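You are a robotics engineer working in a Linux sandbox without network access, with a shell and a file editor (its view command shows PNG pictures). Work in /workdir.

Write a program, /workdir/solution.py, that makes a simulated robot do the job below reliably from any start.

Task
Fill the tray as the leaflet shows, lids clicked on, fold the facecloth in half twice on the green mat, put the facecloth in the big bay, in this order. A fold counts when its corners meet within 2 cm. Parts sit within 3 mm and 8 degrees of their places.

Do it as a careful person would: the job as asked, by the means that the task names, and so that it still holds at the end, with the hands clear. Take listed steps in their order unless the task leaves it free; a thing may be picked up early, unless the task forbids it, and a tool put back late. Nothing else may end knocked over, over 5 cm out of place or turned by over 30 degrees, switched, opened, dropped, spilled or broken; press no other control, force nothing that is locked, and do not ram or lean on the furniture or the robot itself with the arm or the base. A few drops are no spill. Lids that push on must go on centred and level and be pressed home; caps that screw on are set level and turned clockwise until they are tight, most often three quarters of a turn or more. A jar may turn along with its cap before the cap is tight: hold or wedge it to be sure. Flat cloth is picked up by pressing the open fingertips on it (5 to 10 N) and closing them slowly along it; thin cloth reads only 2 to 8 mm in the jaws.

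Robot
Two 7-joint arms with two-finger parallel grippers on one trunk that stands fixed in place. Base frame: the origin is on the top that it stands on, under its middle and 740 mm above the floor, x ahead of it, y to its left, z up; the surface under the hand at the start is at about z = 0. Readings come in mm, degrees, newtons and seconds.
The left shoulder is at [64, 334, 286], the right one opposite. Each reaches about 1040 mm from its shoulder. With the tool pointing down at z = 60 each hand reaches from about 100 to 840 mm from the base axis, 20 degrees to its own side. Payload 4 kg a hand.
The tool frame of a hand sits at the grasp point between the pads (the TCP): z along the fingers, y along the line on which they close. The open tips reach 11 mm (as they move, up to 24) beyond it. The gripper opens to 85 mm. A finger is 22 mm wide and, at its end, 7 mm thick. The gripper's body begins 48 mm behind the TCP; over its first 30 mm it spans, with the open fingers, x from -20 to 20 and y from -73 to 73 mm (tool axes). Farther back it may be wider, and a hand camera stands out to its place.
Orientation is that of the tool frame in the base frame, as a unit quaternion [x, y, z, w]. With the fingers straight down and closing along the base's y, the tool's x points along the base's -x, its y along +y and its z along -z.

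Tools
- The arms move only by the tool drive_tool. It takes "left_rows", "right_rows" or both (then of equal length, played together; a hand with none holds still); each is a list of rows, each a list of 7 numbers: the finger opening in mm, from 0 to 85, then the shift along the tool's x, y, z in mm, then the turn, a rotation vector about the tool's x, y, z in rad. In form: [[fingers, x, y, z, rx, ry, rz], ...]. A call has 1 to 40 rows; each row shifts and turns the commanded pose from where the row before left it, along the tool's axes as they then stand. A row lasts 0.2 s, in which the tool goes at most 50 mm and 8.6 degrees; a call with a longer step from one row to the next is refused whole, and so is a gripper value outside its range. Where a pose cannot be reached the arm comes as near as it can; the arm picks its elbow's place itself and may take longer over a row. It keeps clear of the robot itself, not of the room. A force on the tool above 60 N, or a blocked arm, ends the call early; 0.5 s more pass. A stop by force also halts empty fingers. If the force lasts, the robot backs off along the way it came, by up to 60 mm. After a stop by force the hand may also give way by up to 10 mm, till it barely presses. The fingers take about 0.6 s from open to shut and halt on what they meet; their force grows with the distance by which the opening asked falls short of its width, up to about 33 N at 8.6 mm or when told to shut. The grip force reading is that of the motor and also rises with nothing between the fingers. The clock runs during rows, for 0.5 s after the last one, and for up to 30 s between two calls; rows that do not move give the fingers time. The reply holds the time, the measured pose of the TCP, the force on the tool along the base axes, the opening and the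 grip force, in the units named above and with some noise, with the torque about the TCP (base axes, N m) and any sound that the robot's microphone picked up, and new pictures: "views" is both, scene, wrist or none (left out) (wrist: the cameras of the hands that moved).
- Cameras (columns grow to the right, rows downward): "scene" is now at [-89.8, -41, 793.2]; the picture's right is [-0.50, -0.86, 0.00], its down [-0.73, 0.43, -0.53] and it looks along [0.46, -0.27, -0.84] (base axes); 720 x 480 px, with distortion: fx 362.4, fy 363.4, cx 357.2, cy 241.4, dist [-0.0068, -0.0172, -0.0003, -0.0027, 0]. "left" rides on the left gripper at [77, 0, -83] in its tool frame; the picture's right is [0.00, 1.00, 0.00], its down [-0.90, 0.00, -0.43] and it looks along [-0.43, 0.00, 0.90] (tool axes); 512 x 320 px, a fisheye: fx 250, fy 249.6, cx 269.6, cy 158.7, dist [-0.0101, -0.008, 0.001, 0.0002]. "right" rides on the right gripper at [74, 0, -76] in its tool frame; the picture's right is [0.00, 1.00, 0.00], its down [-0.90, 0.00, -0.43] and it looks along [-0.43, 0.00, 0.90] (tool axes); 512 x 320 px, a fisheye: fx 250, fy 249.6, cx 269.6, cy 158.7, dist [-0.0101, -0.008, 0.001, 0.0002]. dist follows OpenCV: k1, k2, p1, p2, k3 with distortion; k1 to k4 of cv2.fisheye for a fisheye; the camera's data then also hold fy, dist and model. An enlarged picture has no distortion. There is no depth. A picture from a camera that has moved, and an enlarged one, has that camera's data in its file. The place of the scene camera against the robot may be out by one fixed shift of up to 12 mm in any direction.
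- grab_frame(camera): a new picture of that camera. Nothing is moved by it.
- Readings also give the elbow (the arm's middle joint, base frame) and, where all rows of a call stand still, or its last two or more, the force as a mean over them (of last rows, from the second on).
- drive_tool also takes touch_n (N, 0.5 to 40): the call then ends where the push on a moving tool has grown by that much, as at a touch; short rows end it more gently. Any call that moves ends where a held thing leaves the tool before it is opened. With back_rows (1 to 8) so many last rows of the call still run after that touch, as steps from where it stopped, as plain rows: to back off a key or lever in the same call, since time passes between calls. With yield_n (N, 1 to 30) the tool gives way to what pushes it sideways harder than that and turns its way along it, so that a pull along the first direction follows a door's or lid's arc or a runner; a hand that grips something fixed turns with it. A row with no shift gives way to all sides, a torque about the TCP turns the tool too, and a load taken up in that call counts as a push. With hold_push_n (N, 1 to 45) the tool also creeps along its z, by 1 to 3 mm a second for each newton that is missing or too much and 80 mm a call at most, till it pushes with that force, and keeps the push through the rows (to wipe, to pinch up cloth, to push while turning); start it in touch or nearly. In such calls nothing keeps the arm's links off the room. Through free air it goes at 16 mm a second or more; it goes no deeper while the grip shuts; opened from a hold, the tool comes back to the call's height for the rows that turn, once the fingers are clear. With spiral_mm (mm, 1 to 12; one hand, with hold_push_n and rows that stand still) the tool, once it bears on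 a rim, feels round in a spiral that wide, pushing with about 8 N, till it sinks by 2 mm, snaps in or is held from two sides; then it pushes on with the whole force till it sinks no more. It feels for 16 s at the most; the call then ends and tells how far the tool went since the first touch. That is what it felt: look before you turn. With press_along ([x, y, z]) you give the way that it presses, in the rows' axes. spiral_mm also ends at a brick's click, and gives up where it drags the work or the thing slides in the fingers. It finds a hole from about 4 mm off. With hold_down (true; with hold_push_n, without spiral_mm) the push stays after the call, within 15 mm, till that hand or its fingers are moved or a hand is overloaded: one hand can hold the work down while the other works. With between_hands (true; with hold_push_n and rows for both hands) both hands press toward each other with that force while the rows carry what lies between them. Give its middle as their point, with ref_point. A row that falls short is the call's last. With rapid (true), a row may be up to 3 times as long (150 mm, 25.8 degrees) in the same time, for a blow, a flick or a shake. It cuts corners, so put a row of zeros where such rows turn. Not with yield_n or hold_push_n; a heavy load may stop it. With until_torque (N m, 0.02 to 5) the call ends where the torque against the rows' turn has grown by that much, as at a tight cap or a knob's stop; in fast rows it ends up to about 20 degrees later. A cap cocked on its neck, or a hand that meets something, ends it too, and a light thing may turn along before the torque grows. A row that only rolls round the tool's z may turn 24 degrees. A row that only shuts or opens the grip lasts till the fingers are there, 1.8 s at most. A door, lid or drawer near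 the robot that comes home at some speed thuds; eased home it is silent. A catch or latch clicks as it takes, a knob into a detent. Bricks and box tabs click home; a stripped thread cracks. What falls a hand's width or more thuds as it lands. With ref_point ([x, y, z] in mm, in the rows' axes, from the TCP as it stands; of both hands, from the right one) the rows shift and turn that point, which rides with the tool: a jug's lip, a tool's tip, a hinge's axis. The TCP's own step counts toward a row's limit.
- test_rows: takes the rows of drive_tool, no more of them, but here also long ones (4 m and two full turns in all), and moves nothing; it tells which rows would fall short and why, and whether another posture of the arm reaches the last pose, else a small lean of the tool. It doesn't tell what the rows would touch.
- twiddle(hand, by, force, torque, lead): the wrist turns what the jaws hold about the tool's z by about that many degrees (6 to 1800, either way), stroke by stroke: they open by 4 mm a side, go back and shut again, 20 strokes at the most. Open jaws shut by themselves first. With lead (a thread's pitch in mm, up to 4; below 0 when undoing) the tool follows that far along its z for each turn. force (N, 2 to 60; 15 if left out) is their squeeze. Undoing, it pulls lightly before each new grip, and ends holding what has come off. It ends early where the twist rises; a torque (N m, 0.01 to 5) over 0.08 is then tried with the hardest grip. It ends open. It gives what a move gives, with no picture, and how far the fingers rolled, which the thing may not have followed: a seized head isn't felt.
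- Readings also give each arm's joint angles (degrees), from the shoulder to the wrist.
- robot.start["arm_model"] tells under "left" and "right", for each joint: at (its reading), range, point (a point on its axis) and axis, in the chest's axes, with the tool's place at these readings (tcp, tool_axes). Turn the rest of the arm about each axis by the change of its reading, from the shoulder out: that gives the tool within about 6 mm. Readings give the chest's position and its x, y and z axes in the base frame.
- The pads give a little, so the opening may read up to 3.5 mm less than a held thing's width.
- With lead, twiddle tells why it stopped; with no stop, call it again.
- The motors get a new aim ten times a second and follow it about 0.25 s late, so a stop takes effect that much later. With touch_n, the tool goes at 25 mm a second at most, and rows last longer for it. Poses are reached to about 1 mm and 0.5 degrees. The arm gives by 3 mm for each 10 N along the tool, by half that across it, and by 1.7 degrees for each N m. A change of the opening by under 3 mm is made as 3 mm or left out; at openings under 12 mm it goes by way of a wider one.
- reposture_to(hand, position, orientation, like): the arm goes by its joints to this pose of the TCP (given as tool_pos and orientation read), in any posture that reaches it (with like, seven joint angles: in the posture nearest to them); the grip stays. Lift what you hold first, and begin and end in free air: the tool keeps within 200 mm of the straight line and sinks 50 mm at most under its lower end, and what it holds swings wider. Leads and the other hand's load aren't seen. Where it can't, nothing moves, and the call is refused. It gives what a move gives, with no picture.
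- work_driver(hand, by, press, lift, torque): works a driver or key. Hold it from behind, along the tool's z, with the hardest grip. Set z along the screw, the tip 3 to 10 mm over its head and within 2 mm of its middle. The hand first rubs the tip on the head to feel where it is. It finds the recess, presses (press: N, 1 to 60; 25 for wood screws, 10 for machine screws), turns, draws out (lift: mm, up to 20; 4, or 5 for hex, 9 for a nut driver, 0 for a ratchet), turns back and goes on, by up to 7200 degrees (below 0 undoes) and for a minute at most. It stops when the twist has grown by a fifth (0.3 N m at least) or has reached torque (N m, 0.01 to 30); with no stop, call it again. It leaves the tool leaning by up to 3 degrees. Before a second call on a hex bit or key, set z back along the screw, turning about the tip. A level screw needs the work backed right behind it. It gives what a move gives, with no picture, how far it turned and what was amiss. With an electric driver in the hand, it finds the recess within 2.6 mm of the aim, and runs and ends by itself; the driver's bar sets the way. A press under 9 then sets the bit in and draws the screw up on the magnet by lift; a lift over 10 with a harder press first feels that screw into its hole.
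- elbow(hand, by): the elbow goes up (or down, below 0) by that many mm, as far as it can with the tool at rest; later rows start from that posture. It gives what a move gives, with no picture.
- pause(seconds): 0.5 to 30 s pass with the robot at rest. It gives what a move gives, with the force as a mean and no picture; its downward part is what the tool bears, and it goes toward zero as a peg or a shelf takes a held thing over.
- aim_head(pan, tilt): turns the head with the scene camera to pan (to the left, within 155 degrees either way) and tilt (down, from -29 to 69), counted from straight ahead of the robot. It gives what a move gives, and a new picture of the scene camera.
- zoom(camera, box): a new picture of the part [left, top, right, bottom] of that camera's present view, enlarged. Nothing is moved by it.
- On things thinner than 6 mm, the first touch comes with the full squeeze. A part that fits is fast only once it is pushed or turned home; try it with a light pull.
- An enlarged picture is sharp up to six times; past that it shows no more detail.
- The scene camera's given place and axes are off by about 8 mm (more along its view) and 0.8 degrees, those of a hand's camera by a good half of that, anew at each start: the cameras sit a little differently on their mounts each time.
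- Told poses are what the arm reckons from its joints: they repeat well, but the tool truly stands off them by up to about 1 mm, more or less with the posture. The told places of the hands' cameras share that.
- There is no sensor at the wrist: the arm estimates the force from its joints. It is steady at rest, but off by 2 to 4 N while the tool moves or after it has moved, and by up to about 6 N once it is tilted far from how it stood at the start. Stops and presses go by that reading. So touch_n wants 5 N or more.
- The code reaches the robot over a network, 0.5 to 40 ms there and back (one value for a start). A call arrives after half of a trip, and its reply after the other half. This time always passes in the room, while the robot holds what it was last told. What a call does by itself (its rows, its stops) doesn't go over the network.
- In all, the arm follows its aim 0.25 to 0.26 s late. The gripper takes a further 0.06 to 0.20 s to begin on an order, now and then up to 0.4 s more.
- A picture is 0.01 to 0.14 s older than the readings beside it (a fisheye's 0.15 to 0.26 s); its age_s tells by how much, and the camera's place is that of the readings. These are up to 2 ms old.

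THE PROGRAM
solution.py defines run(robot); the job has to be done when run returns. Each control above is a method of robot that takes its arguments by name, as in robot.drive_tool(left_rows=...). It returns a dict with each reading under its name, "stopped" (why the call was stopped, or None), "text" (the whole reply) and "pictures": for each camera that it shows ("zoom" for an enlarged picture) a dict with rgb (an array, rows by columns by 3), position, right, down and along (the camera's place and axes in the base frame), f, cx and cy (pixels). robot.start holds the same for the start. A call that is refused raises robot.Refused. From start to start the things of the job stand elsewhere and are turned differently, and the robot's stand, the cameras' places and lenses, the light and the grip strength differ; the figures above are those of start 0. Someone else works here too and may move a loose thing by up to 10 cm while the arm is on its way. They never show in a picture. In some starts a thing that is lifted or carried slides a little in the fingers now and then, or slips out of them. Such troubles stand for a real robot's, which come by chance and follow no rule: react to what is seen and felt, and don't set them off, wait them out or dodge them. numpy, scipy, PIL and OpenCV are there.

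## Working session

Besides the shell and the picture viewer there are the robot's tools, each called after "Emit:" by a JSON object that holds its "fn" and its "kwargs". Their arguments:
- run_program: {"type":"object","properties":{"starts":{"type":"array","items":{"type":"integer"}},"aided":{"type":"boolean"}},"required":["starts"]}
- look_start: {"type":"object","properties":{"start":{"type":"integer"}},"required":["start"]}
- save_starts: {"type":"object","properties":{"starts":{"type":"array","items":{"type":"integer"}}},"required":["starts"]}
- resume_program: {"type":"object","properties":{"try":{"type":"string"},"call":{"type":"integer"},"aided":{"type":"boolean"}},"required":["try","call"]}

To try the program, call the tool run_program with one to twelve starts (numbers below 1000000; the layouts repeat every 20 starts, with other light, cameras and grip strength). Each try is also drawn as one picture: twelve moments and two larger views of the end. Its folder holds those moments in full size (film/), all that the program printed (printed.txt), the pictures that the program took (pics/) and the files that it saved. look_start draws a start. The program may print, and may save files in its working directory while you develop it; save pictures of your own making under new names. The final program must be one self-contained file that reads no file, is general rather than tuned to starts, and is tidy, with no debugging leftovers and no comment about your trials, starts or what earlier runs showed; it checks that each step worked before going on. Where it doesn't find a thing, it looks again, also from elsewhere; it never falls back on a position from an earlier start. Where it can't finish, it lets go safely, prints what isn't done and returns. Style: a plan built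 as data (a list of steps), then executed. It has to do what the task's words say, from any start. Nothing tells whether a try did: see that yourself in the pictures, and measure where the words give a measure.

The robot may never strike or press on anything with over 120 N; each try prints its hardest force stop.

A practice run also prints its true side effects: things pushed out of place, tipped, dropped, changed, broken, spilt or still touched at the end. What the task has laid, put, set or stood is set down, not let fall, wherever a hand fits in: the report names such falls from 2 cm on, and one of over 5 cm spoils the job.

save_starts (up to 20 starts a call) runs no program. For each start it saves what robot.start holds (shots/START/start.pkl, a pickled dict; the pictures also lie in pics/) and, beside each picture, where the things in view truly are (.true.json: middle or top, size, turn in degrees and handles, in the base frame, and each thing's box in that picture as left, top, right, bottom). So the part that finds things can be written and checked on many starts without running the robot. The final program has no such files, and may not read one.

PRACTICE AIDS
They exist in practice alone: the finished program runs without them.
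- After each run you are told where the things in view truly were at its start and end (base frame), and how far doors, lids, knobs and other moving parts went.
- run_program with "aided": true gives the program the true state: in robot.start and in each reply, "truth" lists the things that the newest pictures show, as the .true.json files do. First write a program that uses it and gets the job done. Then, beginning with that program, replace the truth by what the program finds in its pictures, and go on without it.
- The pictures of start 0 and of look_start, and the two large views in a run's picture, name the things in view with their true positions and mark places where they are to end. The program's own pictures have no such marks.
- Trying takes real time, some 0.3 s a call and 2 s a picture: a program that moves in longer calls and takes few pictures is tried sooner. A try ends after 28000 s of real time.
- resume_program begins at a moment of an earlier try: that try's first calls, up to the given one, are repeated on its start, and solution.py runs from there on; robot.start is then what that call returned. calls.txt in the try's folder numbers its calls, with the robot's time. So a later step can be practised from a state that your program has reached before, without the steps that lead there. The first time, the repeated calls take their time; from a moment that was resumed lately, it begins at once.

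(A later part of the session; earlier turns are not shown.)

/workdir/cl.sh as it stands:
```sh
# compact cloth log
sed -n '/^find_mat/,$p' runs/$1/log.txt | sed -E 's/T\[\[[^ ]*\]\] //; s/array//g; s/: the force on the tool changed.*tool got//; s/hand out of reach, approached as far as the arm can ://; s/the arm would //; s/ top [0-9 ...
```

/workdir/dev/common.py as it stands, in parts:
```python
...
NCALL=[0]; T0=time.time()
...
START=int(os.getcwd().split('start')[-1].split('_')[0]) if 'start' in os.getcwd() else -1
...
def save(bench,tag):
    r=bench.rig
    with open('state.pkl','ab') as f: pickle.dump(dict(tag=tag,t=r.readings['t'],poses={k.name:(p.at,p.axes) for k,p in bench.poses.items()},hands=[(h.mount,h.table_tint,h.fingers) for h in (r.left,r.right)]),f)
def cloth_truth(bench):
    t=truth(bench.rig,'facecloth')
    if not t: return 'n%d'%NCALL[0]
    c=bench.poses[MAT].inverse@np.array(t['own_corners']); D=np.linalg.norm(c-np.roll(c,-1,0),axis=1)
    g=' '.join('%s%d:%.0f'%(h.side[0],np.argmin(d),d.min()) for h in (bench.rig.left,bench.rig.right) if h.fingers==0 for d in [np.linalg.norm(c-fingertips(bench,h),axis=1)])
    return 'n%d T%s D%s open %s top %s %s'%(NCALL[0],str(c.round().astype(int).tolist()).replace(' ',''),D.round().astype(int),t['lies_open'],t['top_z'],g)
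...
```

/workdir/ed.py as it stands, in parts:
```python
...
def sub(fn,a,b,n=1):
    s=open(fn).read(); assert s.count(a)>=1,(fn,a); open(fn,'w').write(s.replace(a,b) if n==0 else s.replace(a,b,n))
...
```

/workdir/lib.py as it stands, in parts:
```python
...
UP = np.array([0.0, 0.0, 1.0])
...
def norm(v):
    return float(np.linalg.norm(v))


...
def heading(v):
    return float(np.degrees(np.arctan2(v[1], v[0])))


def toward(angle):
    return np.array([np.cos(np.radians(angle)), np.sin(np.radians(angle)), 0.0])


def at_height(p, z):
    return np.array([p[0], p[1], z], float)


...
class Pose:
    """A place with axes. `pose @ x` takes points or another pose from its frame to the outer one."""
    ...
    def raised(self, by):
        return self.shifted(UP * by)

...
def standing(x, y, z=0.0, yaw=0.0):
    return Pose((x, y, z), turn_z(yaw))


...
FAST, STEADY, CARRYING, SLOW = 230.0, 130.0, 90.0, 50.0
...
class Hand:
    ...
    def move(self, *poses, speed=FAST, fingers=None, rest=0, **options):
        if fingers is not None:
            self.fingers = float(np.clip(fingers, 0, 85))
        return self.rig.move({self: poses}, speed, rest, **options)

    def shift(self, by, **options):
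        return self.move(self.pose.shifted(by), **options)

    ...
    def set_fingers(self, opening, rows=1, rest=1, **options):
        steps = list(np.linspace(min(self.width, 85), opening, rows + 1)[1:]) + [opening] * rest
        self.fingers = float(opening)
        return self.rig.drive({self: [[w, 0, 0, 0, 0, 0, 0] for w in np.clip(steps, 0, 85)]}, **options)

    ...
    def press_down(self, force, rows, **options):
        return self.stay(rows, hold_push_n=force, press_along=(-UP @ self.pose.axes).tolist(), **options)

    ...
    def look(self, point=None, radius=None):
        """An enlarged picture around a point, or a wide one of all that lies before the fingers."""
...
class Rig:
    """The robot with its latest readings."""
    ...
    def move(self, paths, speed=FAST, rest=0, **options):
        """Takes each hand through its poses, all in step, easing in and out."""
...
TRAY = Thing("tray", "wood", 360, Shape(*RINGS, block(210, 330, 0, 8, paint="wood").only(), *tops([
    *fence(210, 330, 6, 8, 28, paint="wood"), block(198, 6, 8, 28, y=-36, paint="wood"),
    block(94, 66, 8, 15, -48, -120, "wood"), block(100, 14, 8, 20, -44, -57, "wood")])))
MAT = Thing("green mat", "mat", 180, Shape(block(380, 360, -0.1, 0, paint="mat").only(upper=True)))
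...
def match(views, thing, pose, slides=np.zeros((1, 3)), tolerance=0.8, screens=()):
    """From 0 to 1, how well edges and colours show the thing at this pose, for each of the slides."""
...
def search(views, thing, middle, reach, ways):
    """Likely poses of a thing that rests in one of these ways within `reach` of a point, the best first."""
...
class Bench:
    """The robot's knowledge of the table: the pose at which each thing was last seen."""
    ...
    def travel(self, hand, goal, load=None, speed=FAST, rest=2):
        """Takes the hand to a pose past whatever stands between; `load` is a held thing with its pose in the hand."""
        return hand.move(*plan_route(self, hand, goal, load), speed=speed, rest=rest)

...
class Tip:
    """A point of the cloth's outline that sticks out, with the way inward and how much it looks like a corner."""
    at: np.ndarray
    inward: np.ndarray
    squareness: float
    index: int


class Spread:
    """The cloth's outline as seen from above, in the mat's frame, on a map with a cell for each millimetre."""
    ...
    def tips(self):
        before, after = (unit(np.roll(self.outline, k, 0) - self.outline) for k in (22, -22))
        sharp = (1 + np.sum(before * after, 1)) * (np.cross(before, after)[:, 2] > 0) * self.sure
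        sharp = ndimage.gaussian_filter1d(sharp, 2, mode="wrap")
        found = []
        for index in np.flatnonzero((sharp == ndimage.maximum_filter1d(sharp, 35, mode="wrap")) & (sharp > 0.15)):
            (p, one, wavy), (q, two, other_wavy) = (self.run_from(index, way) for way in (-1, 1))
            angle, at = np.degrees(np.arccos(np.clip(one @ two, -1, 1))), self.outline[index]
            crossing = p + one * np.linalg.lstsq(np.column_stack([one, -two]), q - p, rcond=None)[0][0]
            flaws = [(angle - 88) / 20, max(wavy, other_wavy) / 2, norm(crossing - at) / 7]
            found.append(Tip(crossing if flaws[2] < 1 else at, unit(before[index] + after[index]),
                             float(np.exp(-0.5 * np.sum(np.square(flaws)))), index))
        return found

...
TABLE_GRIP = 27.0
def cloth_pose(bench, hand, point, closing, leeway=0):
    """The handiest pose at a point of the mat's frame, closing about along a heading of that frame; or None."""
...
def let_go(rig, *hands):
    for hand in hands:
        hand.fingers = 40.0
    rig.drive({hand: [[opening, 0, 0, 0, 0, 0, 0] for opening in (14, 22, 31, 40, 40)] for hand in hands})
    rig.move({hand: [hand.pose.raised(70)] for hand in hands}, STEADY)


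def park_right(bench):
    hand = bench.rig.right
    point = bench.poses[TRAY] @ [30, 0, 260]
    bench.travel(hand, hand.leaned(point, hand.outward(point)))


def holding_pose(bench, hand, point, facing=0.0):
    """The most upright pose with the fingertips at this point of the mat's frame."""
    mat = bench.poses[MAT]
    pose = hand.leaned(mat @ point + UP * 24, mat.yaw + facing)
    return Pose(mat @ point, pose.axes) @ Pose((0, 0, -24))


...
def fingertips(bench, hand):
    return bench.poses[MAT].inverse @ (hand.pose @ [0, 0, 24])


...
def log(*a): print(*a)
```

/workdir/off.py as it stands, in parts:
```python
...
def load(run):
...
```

View /workdir/v/m.png

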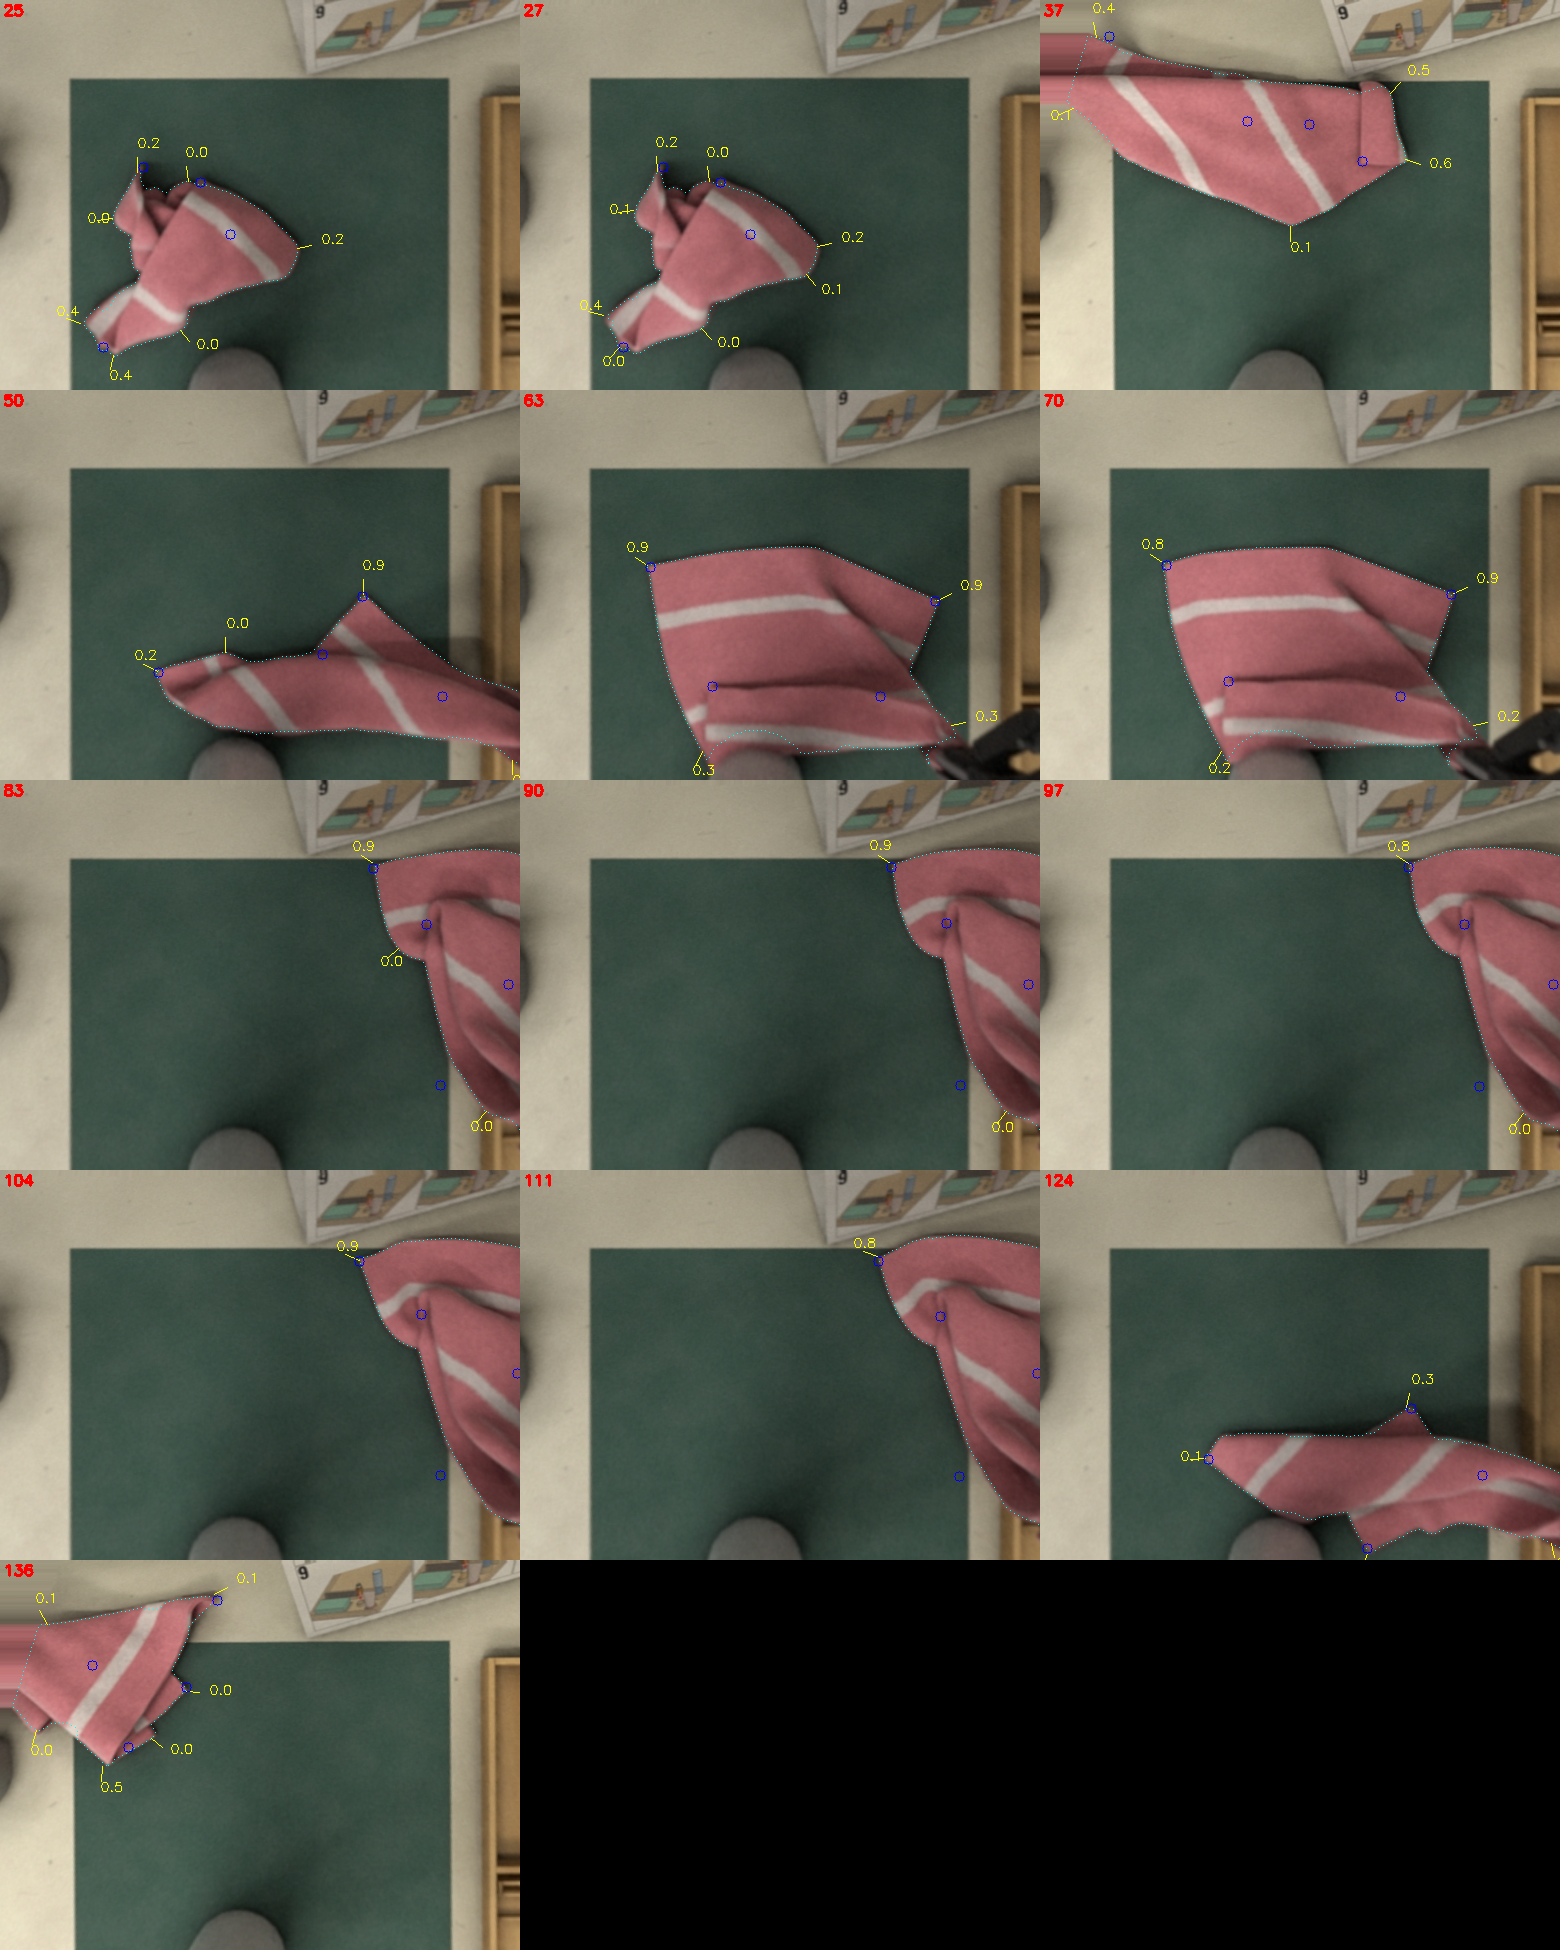

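```bash
cd /workdir && ls runs | tr '\n' ' '; for r in 015_start1 015_start2 015_start3; do echo == $r; grep -E "tip |pinch|lifted" runs/$r/log.txt | sed -E 's/T\[\[[^ ]*\]\] //; s/D\[[^]]*\] //; s/ top [0-9.]*//' | paste - - - | cut -c1-200 | head -14; done; python3 - <<'E'
import json
for t in json.load(open('/workdir/shots/2/pics/000_scene.true.json')) if False else []: pass
import glob
f=glob.glob('/workdir/shots/2/**/*.true.json',recursive=True); print(f)
for g in f:
    d=json.load(open(g))
    for t in (d if isinstance(d,list) else d.get('things',[])):
        if t['name']=='facecloth': print(t); break
E
```

```text
002_start8 003_start0 003_start1 003_start2 003_start3 004_start12 005_start1 005_start13 005_start4 005_start9 006_start1 006_start14 006_start2 006_start5 006_start8 006_start9 007_start2 008_start2 009_start5 010_start11 010_start2 010_start6 011_start2 012_start6 013_start10 013_start16 013_start2 013_start23 013_start45 013_start6 013_start67 013_start88 014_start1 014_start18 014_start2 014_start3 015_start1 015_start18 015_start2 015_start3 == 015_start1
  tip left [-176. 34.] 0.51	  pinch left [144.7 -25.2 33.3] 8.3 [-1.3 0. 7.9]	   lifted 8.0 n33 open 0.24 l0:42
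  tip right [82. 197.] 0.0	  pinch right [359.1 140.1 30.1] 3.2 [3.3 1. 5.9]	   lifted 2.9 n42 open 0.47 l0:39 r2:13
  tip left [-92. 50.] 0.1	  tip left [-93. 50.] 0.11	  tip left [-93. 50.] 0.11
  tip left [-92. 50.] 0.1	  tip left [-93. 50.] 0.11	  tip left [-92. 50.] 0.11
  tip left [-92. 50.] 0.11	  tip left [-91. 51.] 0.1	  tip left [-91. 51.] 0.1
  tip left [-92. 51.] 0.11		
== 015_start2
  tip left [-69.3 69.3] 0.09	  pinch left [242.4 -4.8 34.5] 3.3 [-1.2 -1.7 6.9]	   lifted 3.3 n33 open 0.24 l2:23
  tip right [80. 22.] 0.01	  pinch right [369. -11.2 30.] 4.8 [1.4 -1.5 7.1]	   lifted 3.5 n42 open 0.37 l2:26 r0:19
  tip left [-5. 32.] 0.06	  tip left [-5. 32.] 0.06	  tip left [-5. 32.] 0.06
  tip left [-5. 32.] 0.06	  tip left [-5. 32.] 0.06	  tip left [-5. 32.] 0.06
  tip left [-5. 32.] 0.06	  tip left [-5. 32.] 0.06	  tip left [-5. 31.] 0.05
  tip left [-5. 32.] 0.06		
== 015_start3
  tip left [-145.7 72.9] 0.57	  pinch left [212.5 11. 37.1] 8.4 [0.5 1.2 6.4]	   lifted 6.0 n33 open 0.24 l0:43
  tip right [78.8 74.5] 0.84	  pinch right [394.3 31. 28.6] 2.4 [-0.4 1.7 7.3]	   lifted 0.0 n42 open 0.45 l0:40 r2:28
  tip right [79.4 72.1] 0.89	  pinch right [394.7 28.1 28.8] 0.0 [0.9 0.6 5.5]	   lifted 0.0 n49 open 0.45 l0:40 r2:31
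  tip right [84. 71.9] 0.81	  pinch right [399. 28.1 28.7] 0.0 [-0.6 0.5 7.]	   lifted 0.0 n56 open 0.45 l0:40 r2:31
  tip right [85.3 72.4] 0.78	  pinch right [400.3 27.9 28.8] 2.9 [-0.1 0.9 6.9]	   lifted 2.9 n63 open 0.44 l0:40 r2:5
  tip left [-204. 174.] 0.4	  pinch left [148.4 104. 32.2] 7.7 [1.6 0. 7.1]	   lifted 6.7 n77 open 0.32 l3:26 r1:484
  tip right [-63.8 15.7] 0.31	  pinch right [259.7 -14.6 31.7] 3.6 [-0.1 2.5 6.8]	   lifted 3.1 n86 open 0.29 l3:29 r0:14
  tip left [-39.7 62.6] 0.52	  tip left [-39.5 62.4] 0.5	  tip left [-39.7 62.1] 0.49
  tip left [-39.9 62.5] 0.51	  tip left [-40.2 62.8] 0.52	
['/workdir/shots/2/pics/000_scene.true.json', '/workdir/shots/2/pics/000_right.true.json', '/workdir/shots/2/pics/000_left.true.json']
{'name': 'facecloth', 'centre': [112.0, -214.0, 21.0], 'corners': [[-18.0, -282.0, 5.0], [215.0, -265.0, 8.0], [170.0, -147.0, 3.0], [59.0, -146.0, 27.0]], 'top_z': 52.0, 'own_corners': [[109.0, -142.0, 18.0], [152.0, -211.0, 2.0], [170.0, -147.0, 3.0], [-18.0, -282.0, 5.0]], 'lies_open': 0.24, 'box': [259, 264, 317, 297]}
{'name': 'facecloth', 'centre': [112.0, -214.0, 21.0], 'corners': [[-18.0, -282.0, 5.0], [215.0, -265.0, 8.0], [170.0, -147.0, 3.0], [59.0, -146.0, 27.0]], 'top_z': 52.0, 'own_corners': [[109.0, -142.0, 18.0], [152.0, -211.0, 2.0], [170.0, -147.0, 3.0], [-18.0, -282.0, 5.0]], 'lies_open': 0.24, 'box': [388, -100, 526, 38]}
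{'name': 'facecloth', 'centre': [112.0, -214.0, 21.0], 'corners': [[-18.0, -282.0, 5.0], [215.0, -265.0, 8.0], [170.0, -147.0, 3.0], [59.0, -146.0, 27.0]], 'top_z': 52.0, 'own_corners': [[109.0, -142.0, 18.0], [152.0, -211.0, 2.0], [170.0, -147.0, 3.0], [-18.0, -282.0, 5.0]], 'lies_open': 0.24, 'box': [137, -115, 225, -69]}
```

```bash
cd /workdir && for r in 005_start1 005_start13 005_start4 005_start9; do echo == $r; (cat runs/$r/log.txt 2>/dev/null || cat runs/$r/printed.txt) | cut -c1-150 | tail -12; done; cat dev/e3.py; grep -n "" runs/015_start18/calls.txt | sed -n '50,70p' | cut -c1-150
```

```text
== 005_start1
left hand out of reach, approached as far as the arm can row 1 (row 1: joint 6 at its end (1 is at the shoulder); short by 20.0 mm and 3.0 degrees)
hang 48.9 [[291, -230, 159], [272, -222, 392], [233, -209, 146], [225, -147, 22]] 0.16 402.0 5.1 85.1
left hand out of reach, approached as far as the arm can row 1 (row 1: joint 6 at its end (1 is at the shoulder); short by 18.0 mm and 0.0 degrees)
laid 58.6 [[157, -158, 18], [70, 100, 33], [222, -125, 9], [211, -148, 3]] 0.41 45.0 85.1 85.1
touch [201.9, -128.2, 33.2] [-1.0, 0.1, 4.1]
shut [203.8, -127.5, 35.4] [0.3, 1.2, 6.5] 2.9 37.4
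left hand out of reach, approached as far as the arm can row 15 (row 15: joint 6 at its end (1 is at the shoulder); short by 19.0 mm and 2.0 degrees)
left hand out of reach, approached as far as the arm can row 1 (row 1: joint 6 at its end (1 is at the shoulder); short by 18.0 mm and 6.0 degrees)
hang 72.0 [[245, -257, 397], [213, -272, 123], [322, -178, 82], [231, -253, 164]] 0.17 406.0 2.9 85.1
left hand out of reach, approached as far as the arm can row 1 (row 1: joint 6 at its end (1 is at the shoulder); short by 22.0 mm and 0.0 degrees)
laid 82.2 [[68, 79, 20], [160, -174, 4], [301, -86, 7], [195, -147, 18]] 0.36 46.0 85.1 85.1
255.27563667297363 82.2
== 005_start13
left hand out of reach, approached as far as the arm can row 12 (row 12: joint 6 at its end (1 is at the shoulder); short by 11.0 mm and 1.0 degrees)
hang 57.8 [[175, -165, 3], [261, -110, 4], [210, 43, 3], [134, 16, 3]] 0.42 45.0 0.0 85.2
left hand out of reach, approached as far as the arm can row 1 (row 1: joint 6 at its end (1 is at the shoulder); short by 22.0 mm and 0.0 degrees)
laid 67.8 [[175, -167, 3], [256, -112, 12], [186, 58, 3], [121, 5, 3]] 0.43 46.0 84.9 85.2
touch [238.1, -100.8, 28.5] [0.8, 0.8, 3.3]
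shut [238.8, -100.6, 28.9] [-0.5, 1.6, 6.0] 4.0 20.9
left hand out of reach, approached as far as the arm can row 15 (row 15: joint 6 at its end (1 is at the shoulder); short by 25.0 mm and 0.0 degrees)
left hand out of reach, approached as far as the arm can row 1 (row 1: joint 6 at its end (1 is at the shoulder); short by 20.0 mm and 3.0 degrees)
hang 80.8 [[263, -232, 133], [275, -228, 401], [296, -252, 166], [225, -182, 20]] 0.15 403.0 4.0 85.2
left hand out of reach, approached as far as the arm can row 1 (row 1: joint 6 at its end (1 is at the shoulder); short by 23.0 mm and 0.0 degrees)
laid 91.0 [[204, -126, 11], [26, 78, 25], [211, -125, 34], [215, -186, 4]] 0.41 52.0 84.9 85.2
259.20846915245056 91.0
== 005_start4
left hand out of reach, approached as far as the arm can row 1 (row 1: joint 6 at its end (1 is at the shoulder); short by 16.0 mm and 5.0 degrees)
hang 58.1 [[182, -193, 257], [265, -264, 172], [270, -192, 340], [180, -237, 223]] 0.14 397.0 6.3 85.0
left hand out of reach, approached as far as the arm can row 1 (row 1: joint 6 at its end (1 is at the shoulder); short by 22.0 mm and 0.0 degrees)
laid 68.0 [[85, -2, 3], [211, -104, 13], [174, 91, 3], [97, -65, 17]] 0.27 59.0 85.0 85.0
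touch [198.5, -87.0, 27.4] [-0.1, 0.2, 3.8]
shut [198.6, -87.2, 27.6] [-2.3, -0.3, 6.3] 0.0 19.8
STOP drive_tool stopped in row 3 (left hand): the held thing left the tool; the commanded pose is now the measured one
left hand out of reach, approached as far as the arm can row 12 (row 12: joint 6 at its end (1 is at the shoulder); short by 11.0 mm and 0.0 degrees)
hang 82.4 [[85, -2, 3], [213, -107, 8], [175, 90, 3], [97, -66, 14]] 0.27 59.0 0.0 85.0
left hand out of reach, approached as far as the arm can row 1 (row 1: joint 6 at its end (1 is at the shoulder); short by 22.0 mm and 0.0 degrees)
laid 92.3 [[73, -6, 3], [200, -97, 19], [156, 110, 3], [88, -61, 26]] 0.29 59.0 84.7 85.0
257.132937669754 92.3
== 005_start9
left hand out of reach, approached as far as the arm can row 1 (row 1: joint 6 at its end (1 is at the shoulder); short by 28.0 mm and 2.0 degrees)
hang 49.5 [[300, -205, 168], [276, -236, 391], [246, -222, 141], [176, -190, 22]] 0.18 408.0 4.5 85.0
left hand out of reach, approached as far as the arm can row 1 (row 1: joint 6 at its end (1 is at the shoulder); short by 22.0 mm and 0.0 degrees)
laid 59.7 [[262, -91, 3], [86, 105, 8], [226, -115, 3], [191, -186, 3]] 0.35 41.0 85.0 85.0
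touch [186.4, -165.6, 29.1] [0.0, 0.8, 3.7]
shut [187.3, -165.8, 28.9] [0.6, 0.4, 5.8] 3.8 12.0
left hand out of reach, approached as far as the arm can row 15 (row 15: joint 6 at its end (1 is at the shoulder); short by 27.0 mm and 0.0 degrees)
left hand out of reach, approached as far as the arm can row 1 (row 1: joint 6 at its end (1 is at the shoulder); short by 12.0 mm and 5.0 degrees)
hang 72.4 [[235, -243, 320], [251, -153, 100], [282, -176, 69], [182, -193, 245]] 0.14 404.0 3.1 85.0
left hand out of reach, approached as far as the arm can row 1 (row 1: joint 6 at its end (1 is at the shoulder); short by 22.0 mm and 0.0 degrees)
laid 82.2 [[171, 6, 19], [207, -75, 3], [257, -108, 3], [107, -54, 24]] 0.39 36.0 85.0 85.0
253.45420026779175 82.2
def run(robot):
    d=D(robot); t0=time.time()
    c=d.cloth('start'); m=np.array(d.truth('facecloth')['centre'])
    d.go('right',[430,-560,330],hand_axes(-100))
    d.go('right',[430,-520,330],hand_axes(-45))
    d.go('right',uv(640,-20,300),hand_axes(-50,50,-50))
    d.go('left',[330,-20,350],hand_axes(270))
    d.pinch('left',m,hand_axes(-20),zstart=50)
    for k in range(3):
        p=d.pose('left')[0]
        d.go('left',uv(350,20,470),None,0,30)
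        d.go('left',uv(370,20,470),hand_axes(-45),0,30)
        d.call('pause',seconds=1)
        d.shot('right',[110,0,430,320]);d.cloth('hang')
        d.go('left',uv(450,-20,430),None,0,25)
        d.go('left',uv(40,130,35),None,0,25)
        d.go('left',uv(40,130,35),None,50,25)
        d.go('left',uv(40,130,150),None,50)
        d.go('left',uv(290,50,330),hand_axes(-45),85)
        d.shot('left',[140,0,400,260]); c=d.cloth('laid')
        if k==2: break
        i=np.argmax(c@uv(1,0)); m=np.array(d.truth('facecloth')['centre'])
        a=unit(at_height(m-c[i],0))
        d.pinch('left',c[i]+a*22,hand_axes(heading(-a)),w=30,zstart=36)
    log(time.time()-t0,d.last['t']); d.save()
50:50 134.5 s zoom
51:51 139.9 s drive_tool
52:52 143.4 s drive_tool
53:53 144.5 s drive_tool
54:54 148.4 s drive_tool
55:55 149.7 s drive_tool
56:56 152.3 s drive_tool
57:57 156.6 s drive_tool
58:58 159.5 s drive_tool
59:59 162.6 s drive_tool
60:60 164.9 s drive_tool
61:61 166.6 s drive_tool
62:62 171.5 s drive_tool
63:63 171.5 s zoom
64:64 178.7 s drive_tool
65:65 182.2 s drive_tool
66:66 183.3 s drive_tool
67:67 191.0 s drive_tool
68:68 192.3 s drive_tool
69:69 199.6 s drive_tool
70:70 199.6 s zoom
```

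```bash
cd /workdir && cat ed.py t9.py && cat > build.py <<'E'
import sys,glob,re,pickle,base64,zlib,os
src=''.join(open(f).read() for f in sorted(glob.glob('/workdir/src/*.py')))
open('/workdir/lib.py','w').write(src+'\ndef log(*a): print(*a)\n')
files=[a for a in sys.argv[1:] if a.endswith('.py')]; froms=[a for a in sys.argv[1:] if not a.endswith('.py')]
if files:
    saved={}
    for run in froms:   # runs that may be resumed
        n=int(re.search(r'start(\d+)',run)[1]); d='/workdir/runs/'+run
        st=pickle.load(open(d+'/first.pkl' if os.path.exists(d+'/first.pkl') else f'/workdir/shots/{n}/start.pkl','rb'))
        st['pictures']={k:{a:b for a,b in p.items() if a!='rgb'} for k,p in st['pictures'].items()}
        states=[]
        with open(d+'/state.pkl','rb') as f:
            while f.peek(1): states.append(pickle.load(f))
        saved[n]=(st,states)
    src+='\nSAVED=%r\n'%base64.b64encode(zlib.compress(pickle.dumps(saved)))+open('/workdir/dev/common.py').read()+''.join(open(f).read() for f in files)
else:
    src=''.join(l for l in src.splitlines(True) if not re.match(r'\s*log\(',l))
open('/workdir/solution.py','w').write(src)
compile(src,'solution.py','exec')
E
python3 - <<'E'
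import re
s=open('/workdir/dev/common.py').read()
s=s.replace("pickle.dump(dict(tag=tag,t=r.readings['t'],poses=","pickle.dump(dict(tag=tag,n=NCALL[0],carriers={a.name:b.name for a,b in bench.carriers.items()},t=r.readings['t'],poses=")
s+='''
def begin(robot):
    """A bench for a fresh or a resumed try."""
    import base64,zlib,types
    if robot.start['t']<0.5:
        first=dict(robot.start); first['pictures']={k:{a:b for a,b in p.items() if a!='rgb'} for k,p in first['pictures'].items()}
        pickle.dump(first,open('first.pkl','wb')); return Bench(Rig(robot))
    first,states=pickle.loads(zlib.decompress(base64.b64decode(SAVED)))[START]
    pickle.dump(first,open('first.pkl','wb'))
    for p in first['pictures'].values(): p['rgb']=np.random.randint(0,255,(320,512,3)).astype(np.uint8)
    rig=Rig(types.SimpleNamespace(start=first)); rig.robot=robot; rig.readings.update(robot.start); bench=Bench(rig)
    states=[s for s in states if s['t']<=robot.start['t']+.01]; st=states[-1]
    with open('state.pkl','ab') as f:
        for s in states: pickle.dump(s,f)
    ALL={t.name:t for t in globals().values() if isinstance(t,Thing)}
    bench.poses.update({ALL[k]:Pose(*v) for k,v in st['poses'].items()}); bench.carriers={ALL[a]:ALL[b] for a,b in st.get('carriers',{}).items()}
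    for h,(m,t,f) in zip((rig.left,rig.right),st['hands']): h.mount[:]=m; h.table_tint[:]=t; h.fingers=0.0 if h.width<10 else min(h.width,85.0)
    log('RESUMED',st['tag'],st['t'],robot.start['t'],os.getcwd())
    return bench
def true_scene(bench):
    bench.poses[MAT]=standing(173,-251,0,-45); bench.poses[TRAY]=standing(400,-484,0,-45)
'''
open('/workdir/dev/common.py','w').write(s)
from ed import *
sub('src/g_cloth.py',"""    squareness: float
    index: int
""","""    squareness: float
    sides: tuple
""")
sub('src/g_cloth.py',"float(np.exp(-0.5 * np.sum(np.square(flaws)))), index))","float(np.exp(-0.5 * np.sum(np.square(flaws)))), (one, two)))")
E
cat > dev/e8.py <<'E'
def trial(bench,h,near,side,opening,edge,lateral,force=7,film=True):
    """side: heading (mat) nearest to the inward closing direction; edge: inner face of the outer finger inside the edge"""
    mat=bench.poses[MAT]; h.fingers=85.0
    bench.travel(h,holding_pose(bench,h,at_height(near,80)),rest=2)
    s=Spread(bench,[h.look(mat@near,90)]); tip=min(s.tips,key=lambda t:norm(t.at-near))
    ways=[(tip.sides[0],tip.sides[1]),(tip.sides[1],tip.sides[0]),(tip.inward,np.zeros(3))]
    way,other=max(ways,key=lambda w:w[0]@toward(side))
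    p=tip.at+way*(edge+opening/2)+other*lateral
    pose=cloth_pose(bench,h,p+UP*TABLE_GRIP,heading(way))
    log('TRIAL',h.side,tip.at,tip.squareness,'way %.0f'%heading(way),opening,edge,lateral,force,'lean %.0f'%(180-pose.tilt),cloth_truth(bench))
    def shot(): h.look(h.pose@[0,0,20],55)
    h.move(pose.raised(12),fingers=opening); h.move(pose.raised(-8),speed=SLOW,touch_n=6); h.press_down(force,3); shot()
    for w in ((opening*.66,opening*.33,0) if film else (0,)):
        h.set_fingers(w,rows=int((h.width-w)/3.5),rest=2,hold_push_n=force,press_along=(-UP@pose.axes).tolist()); shot()
        log('   ',h.width,fingertips(bench,h),h.force)
    low=h.pose; h.shift(UP*70,speed=STEADY,rest=2); shot(); log('   lifted',h.width,cloth_truth(bench))
    h.move(low.raised(2),speed=STEADY); h.set_fingers(opening,rows=5); h.shift(UP*25,speed=STEADY,rest=2); shot()
    log('   after',cloth_truth(bench),bench.rig.readings['t'],time.time()-T0)
    return tip.at
def run(robot):
    try:
        bench=begin(robot); L,R=bench.rig.left,bench.rig.right
        let_go(bench.rig,R); park_right(bench)
        c=np.array([-133.,118,0])
        for a in ((-80,50,8,14),(-80,45,-3,14),(-35,45,15,0)):
            c=trial(bench,L,c,*a)
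    except Exception: log(traceback.format_exc())
    log('END',time.time()-T0)
E
python3 build.py dev/e8.py 015_start18 && python3 lint.py
```

```text
import re
def sub(fn,a,b,n=1):
    s=open(fn).read(); assert s.count(a)>=1,(fn,a); open(fn,'w').write(s.replace(a,b) if n==0 else s.replace(a,b,n))
def subdef(fn,name,new):
    s=open(fn).read(); m=re.search(r'^(def|class) '+name+r'\b.*?(?=\n\n\n|\Z)',s,re.S|re.M); assert m,name
    open(fn,'w').write(s[:m.start()]+new.strip('\n')+('\n' if m.end()==len(s) else '')+s[m.end():])
from off import *
from truth import things
import pickle
def states(run):
    out=[]
    with open(f'runs/{run}/state.pkl','rb') as f:
        while True:
            try: out.append(pickle.load(f))
            except EOFError: return out
ALL={t.name:t for t in vars(lib).values() if isinstance(t,Thing)}
def bench_at(run,tag):
    s=int(run.split('start')[1].split('_')[0])%20
    robot=types.SimpleNamespace(start=pickle.load(open(f'shots/{s}/start.pkl','rb')))
    b=Bench(Rig(robot))
    st=[x for x in states(run) if x['tag']==tag][0]
    b.poses={ALL[k]:Pose(*v) for k,v in st['poses'].items()}
    return b
if __name__=='__main__':
    b=bench_at('012_start6','soap bar'); h=b.rig.right
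    for k,p in b.poses.items(): print(k.name,p.at,p.yaw,p.tilt)
    seat=SEATS[2]; g=LID.grips[0]
    for pitch in (0,-8,8,-16,16):
        for fl in (0,1):
            gr=g.pose(pitch,fl)
            print(pitch,fl,plan_putting(b,h,seat,g,gr.inverse)[0],plan_putting(b,h,Stopover(LID),g,gr.inverse)[0],plan_taking(b,h,LID,g,gr)[0], [(k.name,round(gap_between(gripper_shape(69),b.poses[LID]@gr,k.shape,p),1)) for k,p in b.poses.items() if gap_between(gripper_shape(69),b.poses[LID]@gr,k.shape,p)<10])
UNDEFINED EDGE_INSET in second_fold
UNDEFINED EDGE_OPENING in second_fold
UNDEFINED EDGE_INSET in stow_cloth
UNDEFINED EDGE_OPENING in stow_cloth
```

Emit:
{"fn": "resume_program", "kwargs": {"try": "015_start18", "call": 63, "aided": true}}

```text
start 18: the program ran to its end; ended at 247 s after 57 calls; force stops 0; side effects: none; picture: runs/016_start18/film.png
truly, at the start (base frame, mm): soap case middle [484.0, -693.0, 10.0], turned 36.0 degrees; soap bar middle [568.0, -541.0, 12.0], turned 154.0 degrees; pocket comb middle [675.0, -565.0, 25.0], turned 47.0 degrees; toothbrush middle [615.0, -630.0, 68.0], turned -43.0 degrees; toothpaste tube middle [576.0, -716.0, 45.0], turned -153.0 degrees; balm stick middle [519.0, -837.0, 26.0], turned 16.0 degrees; soap case lid middle [694.0, -646.0, 11.0], turned -136.0 degrees; toothbrush cap middle [523.0, -625.0, 32.0], turned -43.0 degrees; balm cap middle [553.0, -767.0, 11.0], turned -104.0 degrees; facecloth middle [131.0, -196.0, 23.0], its own corners [[156.0, -103.0, 6.0], [170.0, -212.0, 3.0], [186.0, -154.0, 3.0], [0.0, -202.0, 3.0]], 21% lying open; green mat top [173.0, -251.0, 0.0], turned -45.0 degrees; big bay top [444.0, -440.0, 8.0], turned -45.0 degrees; wash set leaflet middle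 [566.0, -174.0, 133.0], turned -29.0 degrees; tray middle [400.0, -484.0, 17.0], turned -45.0 degrees; brush holder middle [657.0, -585.0, 15.0], turned -43.0 degrees
truly, at the end (base frame, mm): soap case middle [484.0, -693.0, 10.0], turned 36.0 degrees; soap bar middle [568.0, -541.0, 12.0], turned 154.0 degrees; pocket comb middle [675.0, -565.0, 25.0], turned 47.0 degrees; toothbrush middle [615.0, -630.0, 68.0], turned -43.0 degrees; toothpaste tube middle [576.0, -716.0, 45.0], turned -153.0 degrees; balm stick middle [519.0, -837.0, 26.0], turned 16.0 degrees; soap case lid middle [694.0, -646.0, 11.0], turned -136.0 degrees; toothbrush cap middle [523.0, -625.0, 32.0], turned -43.0 degrees; balm cap middle [553.0, -767.0, 11.0], turned -104.0 degrees; facecloth middle [189.0, -249.0, 12.0], its own corners [[178.0, -61.0, 12.0], [120.0, -171.0, 8.0], [219.0, -321.0, 38.0], [308.0, -307.0, 4.0]], 53% lying open; green mat top [173.0, -251.0, 0.0], turned -45.0 degrees; big bay top [444.0, -440.0, 8.0], turned -45.0 degrees; tray middle [400.0, -484.0, 17.0], turned -45.0 degrees; brush holder middle [657.0, -585.0, 15.0], turned -43.0 degrees; wash set leaflet middle [566.0, -174.0, 133.0], turned -29.0 degrees
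```

```bash
cd /workdir; sed -E 's/D\[[^]]*\] //' runs/016_start18/log.txt | cut -c1-220; ls runs/016_start18/pics | wc -l; cat mont.py | head -20; python3 mont.py 7 220 $(ls runs/016_start18/pics/*zoom.png | tail -21)
```

```text
RESUMED find_mat 66.1 171.5 /workdir/runs/016_start18
TRIAL left [-130.3 118.2 0.] 0.97 way -81 50 8 14 7 lean 0 n5 T[[-129,116,6],[-65,-7,8],[117,0,39],[156,81,4]] open 0.56 top 45.0 
    32.8 [-109.8 86.9 2.2] [-0.8 0.1 7.1]
    16.5 [-109.6 86.5 2.9] [0.2 -0.5 6.7]
    4.0 [-109.7 87.5 2.8] [1.1 -0.2 7.1]
   lifted 4.0 n17 T[[-124,93,56],[-70,19,15],[109,4,38],[146,85,5]] open 0.48 top 82.0 l0:20
   after n21 T[[-131,129,3],[-74,16,8],[106,4,38],[148,83,4]] open 0.54 top 46.0 200.5 1183.28
TRIAL left [-132.4 129.7 0.] 0.69 way -92 45 -3 14 7 lean 0 n23 T[[-131,129,3],[-74,16,8],[106,4,38],[148,83,4]] open 0.54 top 46.0 
    30.0 [-118.1 109.2 2.] [-1.3 -0.9 6.2]
    15.2 [-118.1 109.1 2.7] [-0.8 -2. 7.5]
    7.2 [-118.2 109.4 3.1] [-2.1 -1.1 7.5]
   lifted 6.8 n35 T[[-129,114,73],[-80,39,13],[95,9,39],[136,90,6]] open 0.47 top 83.0 l0:11
   after n39 T[[-124,120,43],[-80,40,8],[95,10,38],[138,88,4]] open 0.49 top 46.0 222.9 1346.07
TRIAL left [-130.6 134.2 0.] 0.0 way -7 45 15 0 7 lean 0 n41 T[[-119,166,11],[-80,40,8],[95,10,38],[139,89,4]] open 0.51 top 46.0 
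    29.5 [-92. 128.7 2.5] [0.8 1.6 7.8]
    14.5 [-91.8 128.2 3.2] [0.5 -1.4 6.3]
    4.5 [-91.6 128.3 3.] [1.2 -0.1 7.4]
   lifted 4.5 n53 T[[-111,165,65],[-87,50,38],[83,16,38],[135,90,4]] open 0.48 top 83.0 l0:41
   after n57 T[[-130,171,12],[-93,52,8],[83,16,38],[136,89,4]] open 0.53 top 45.0 247.2 1516.01
END 1516.01
44
import sys,cv2,numpy as np
def mont(files,out,cols=3,w=None,label=True):
    ims=[cv2.imread(f) if isinstance(f,str) else f for f in files]
    if w: ims=[cv2.resize(i,(w,int(i.shape[0]*w/i.shape[1])),interpolation=cv2.INTER_AREA) for i in ims]
    H=max(i.shape[0] for i in ims);W=max(i.shape[1] for i in ims)
    cols=min(cols,len(ims))
    rows=(len(ims)+cols-1)//cols
    M=np.zeros((rows*H,cols*W,3),np.uint8)
    for k,i in enumerate(ims):
        i=i.copy()
        if label and isinstance(files[k],str): cv2.putText(i,files[k].split('/')[-1][:-4],(3,14),0,0.5,(0,255,255),1)
        M[k//cols*H:k//cols*H+i.shape[0],k%cols*W:k%cols*W+i.shape[1]]=i
    cv2.imwrite(out,M)
if __name__=='__main__':
    import os
    if os.path.exists('/workdir/v/m.png'): os.remove('/workdir/v/m.png')
    mont(sys.argv[3:],'/workdir/v/m.png',int(sys.argv[1]),int(sys.argv[2]))
```

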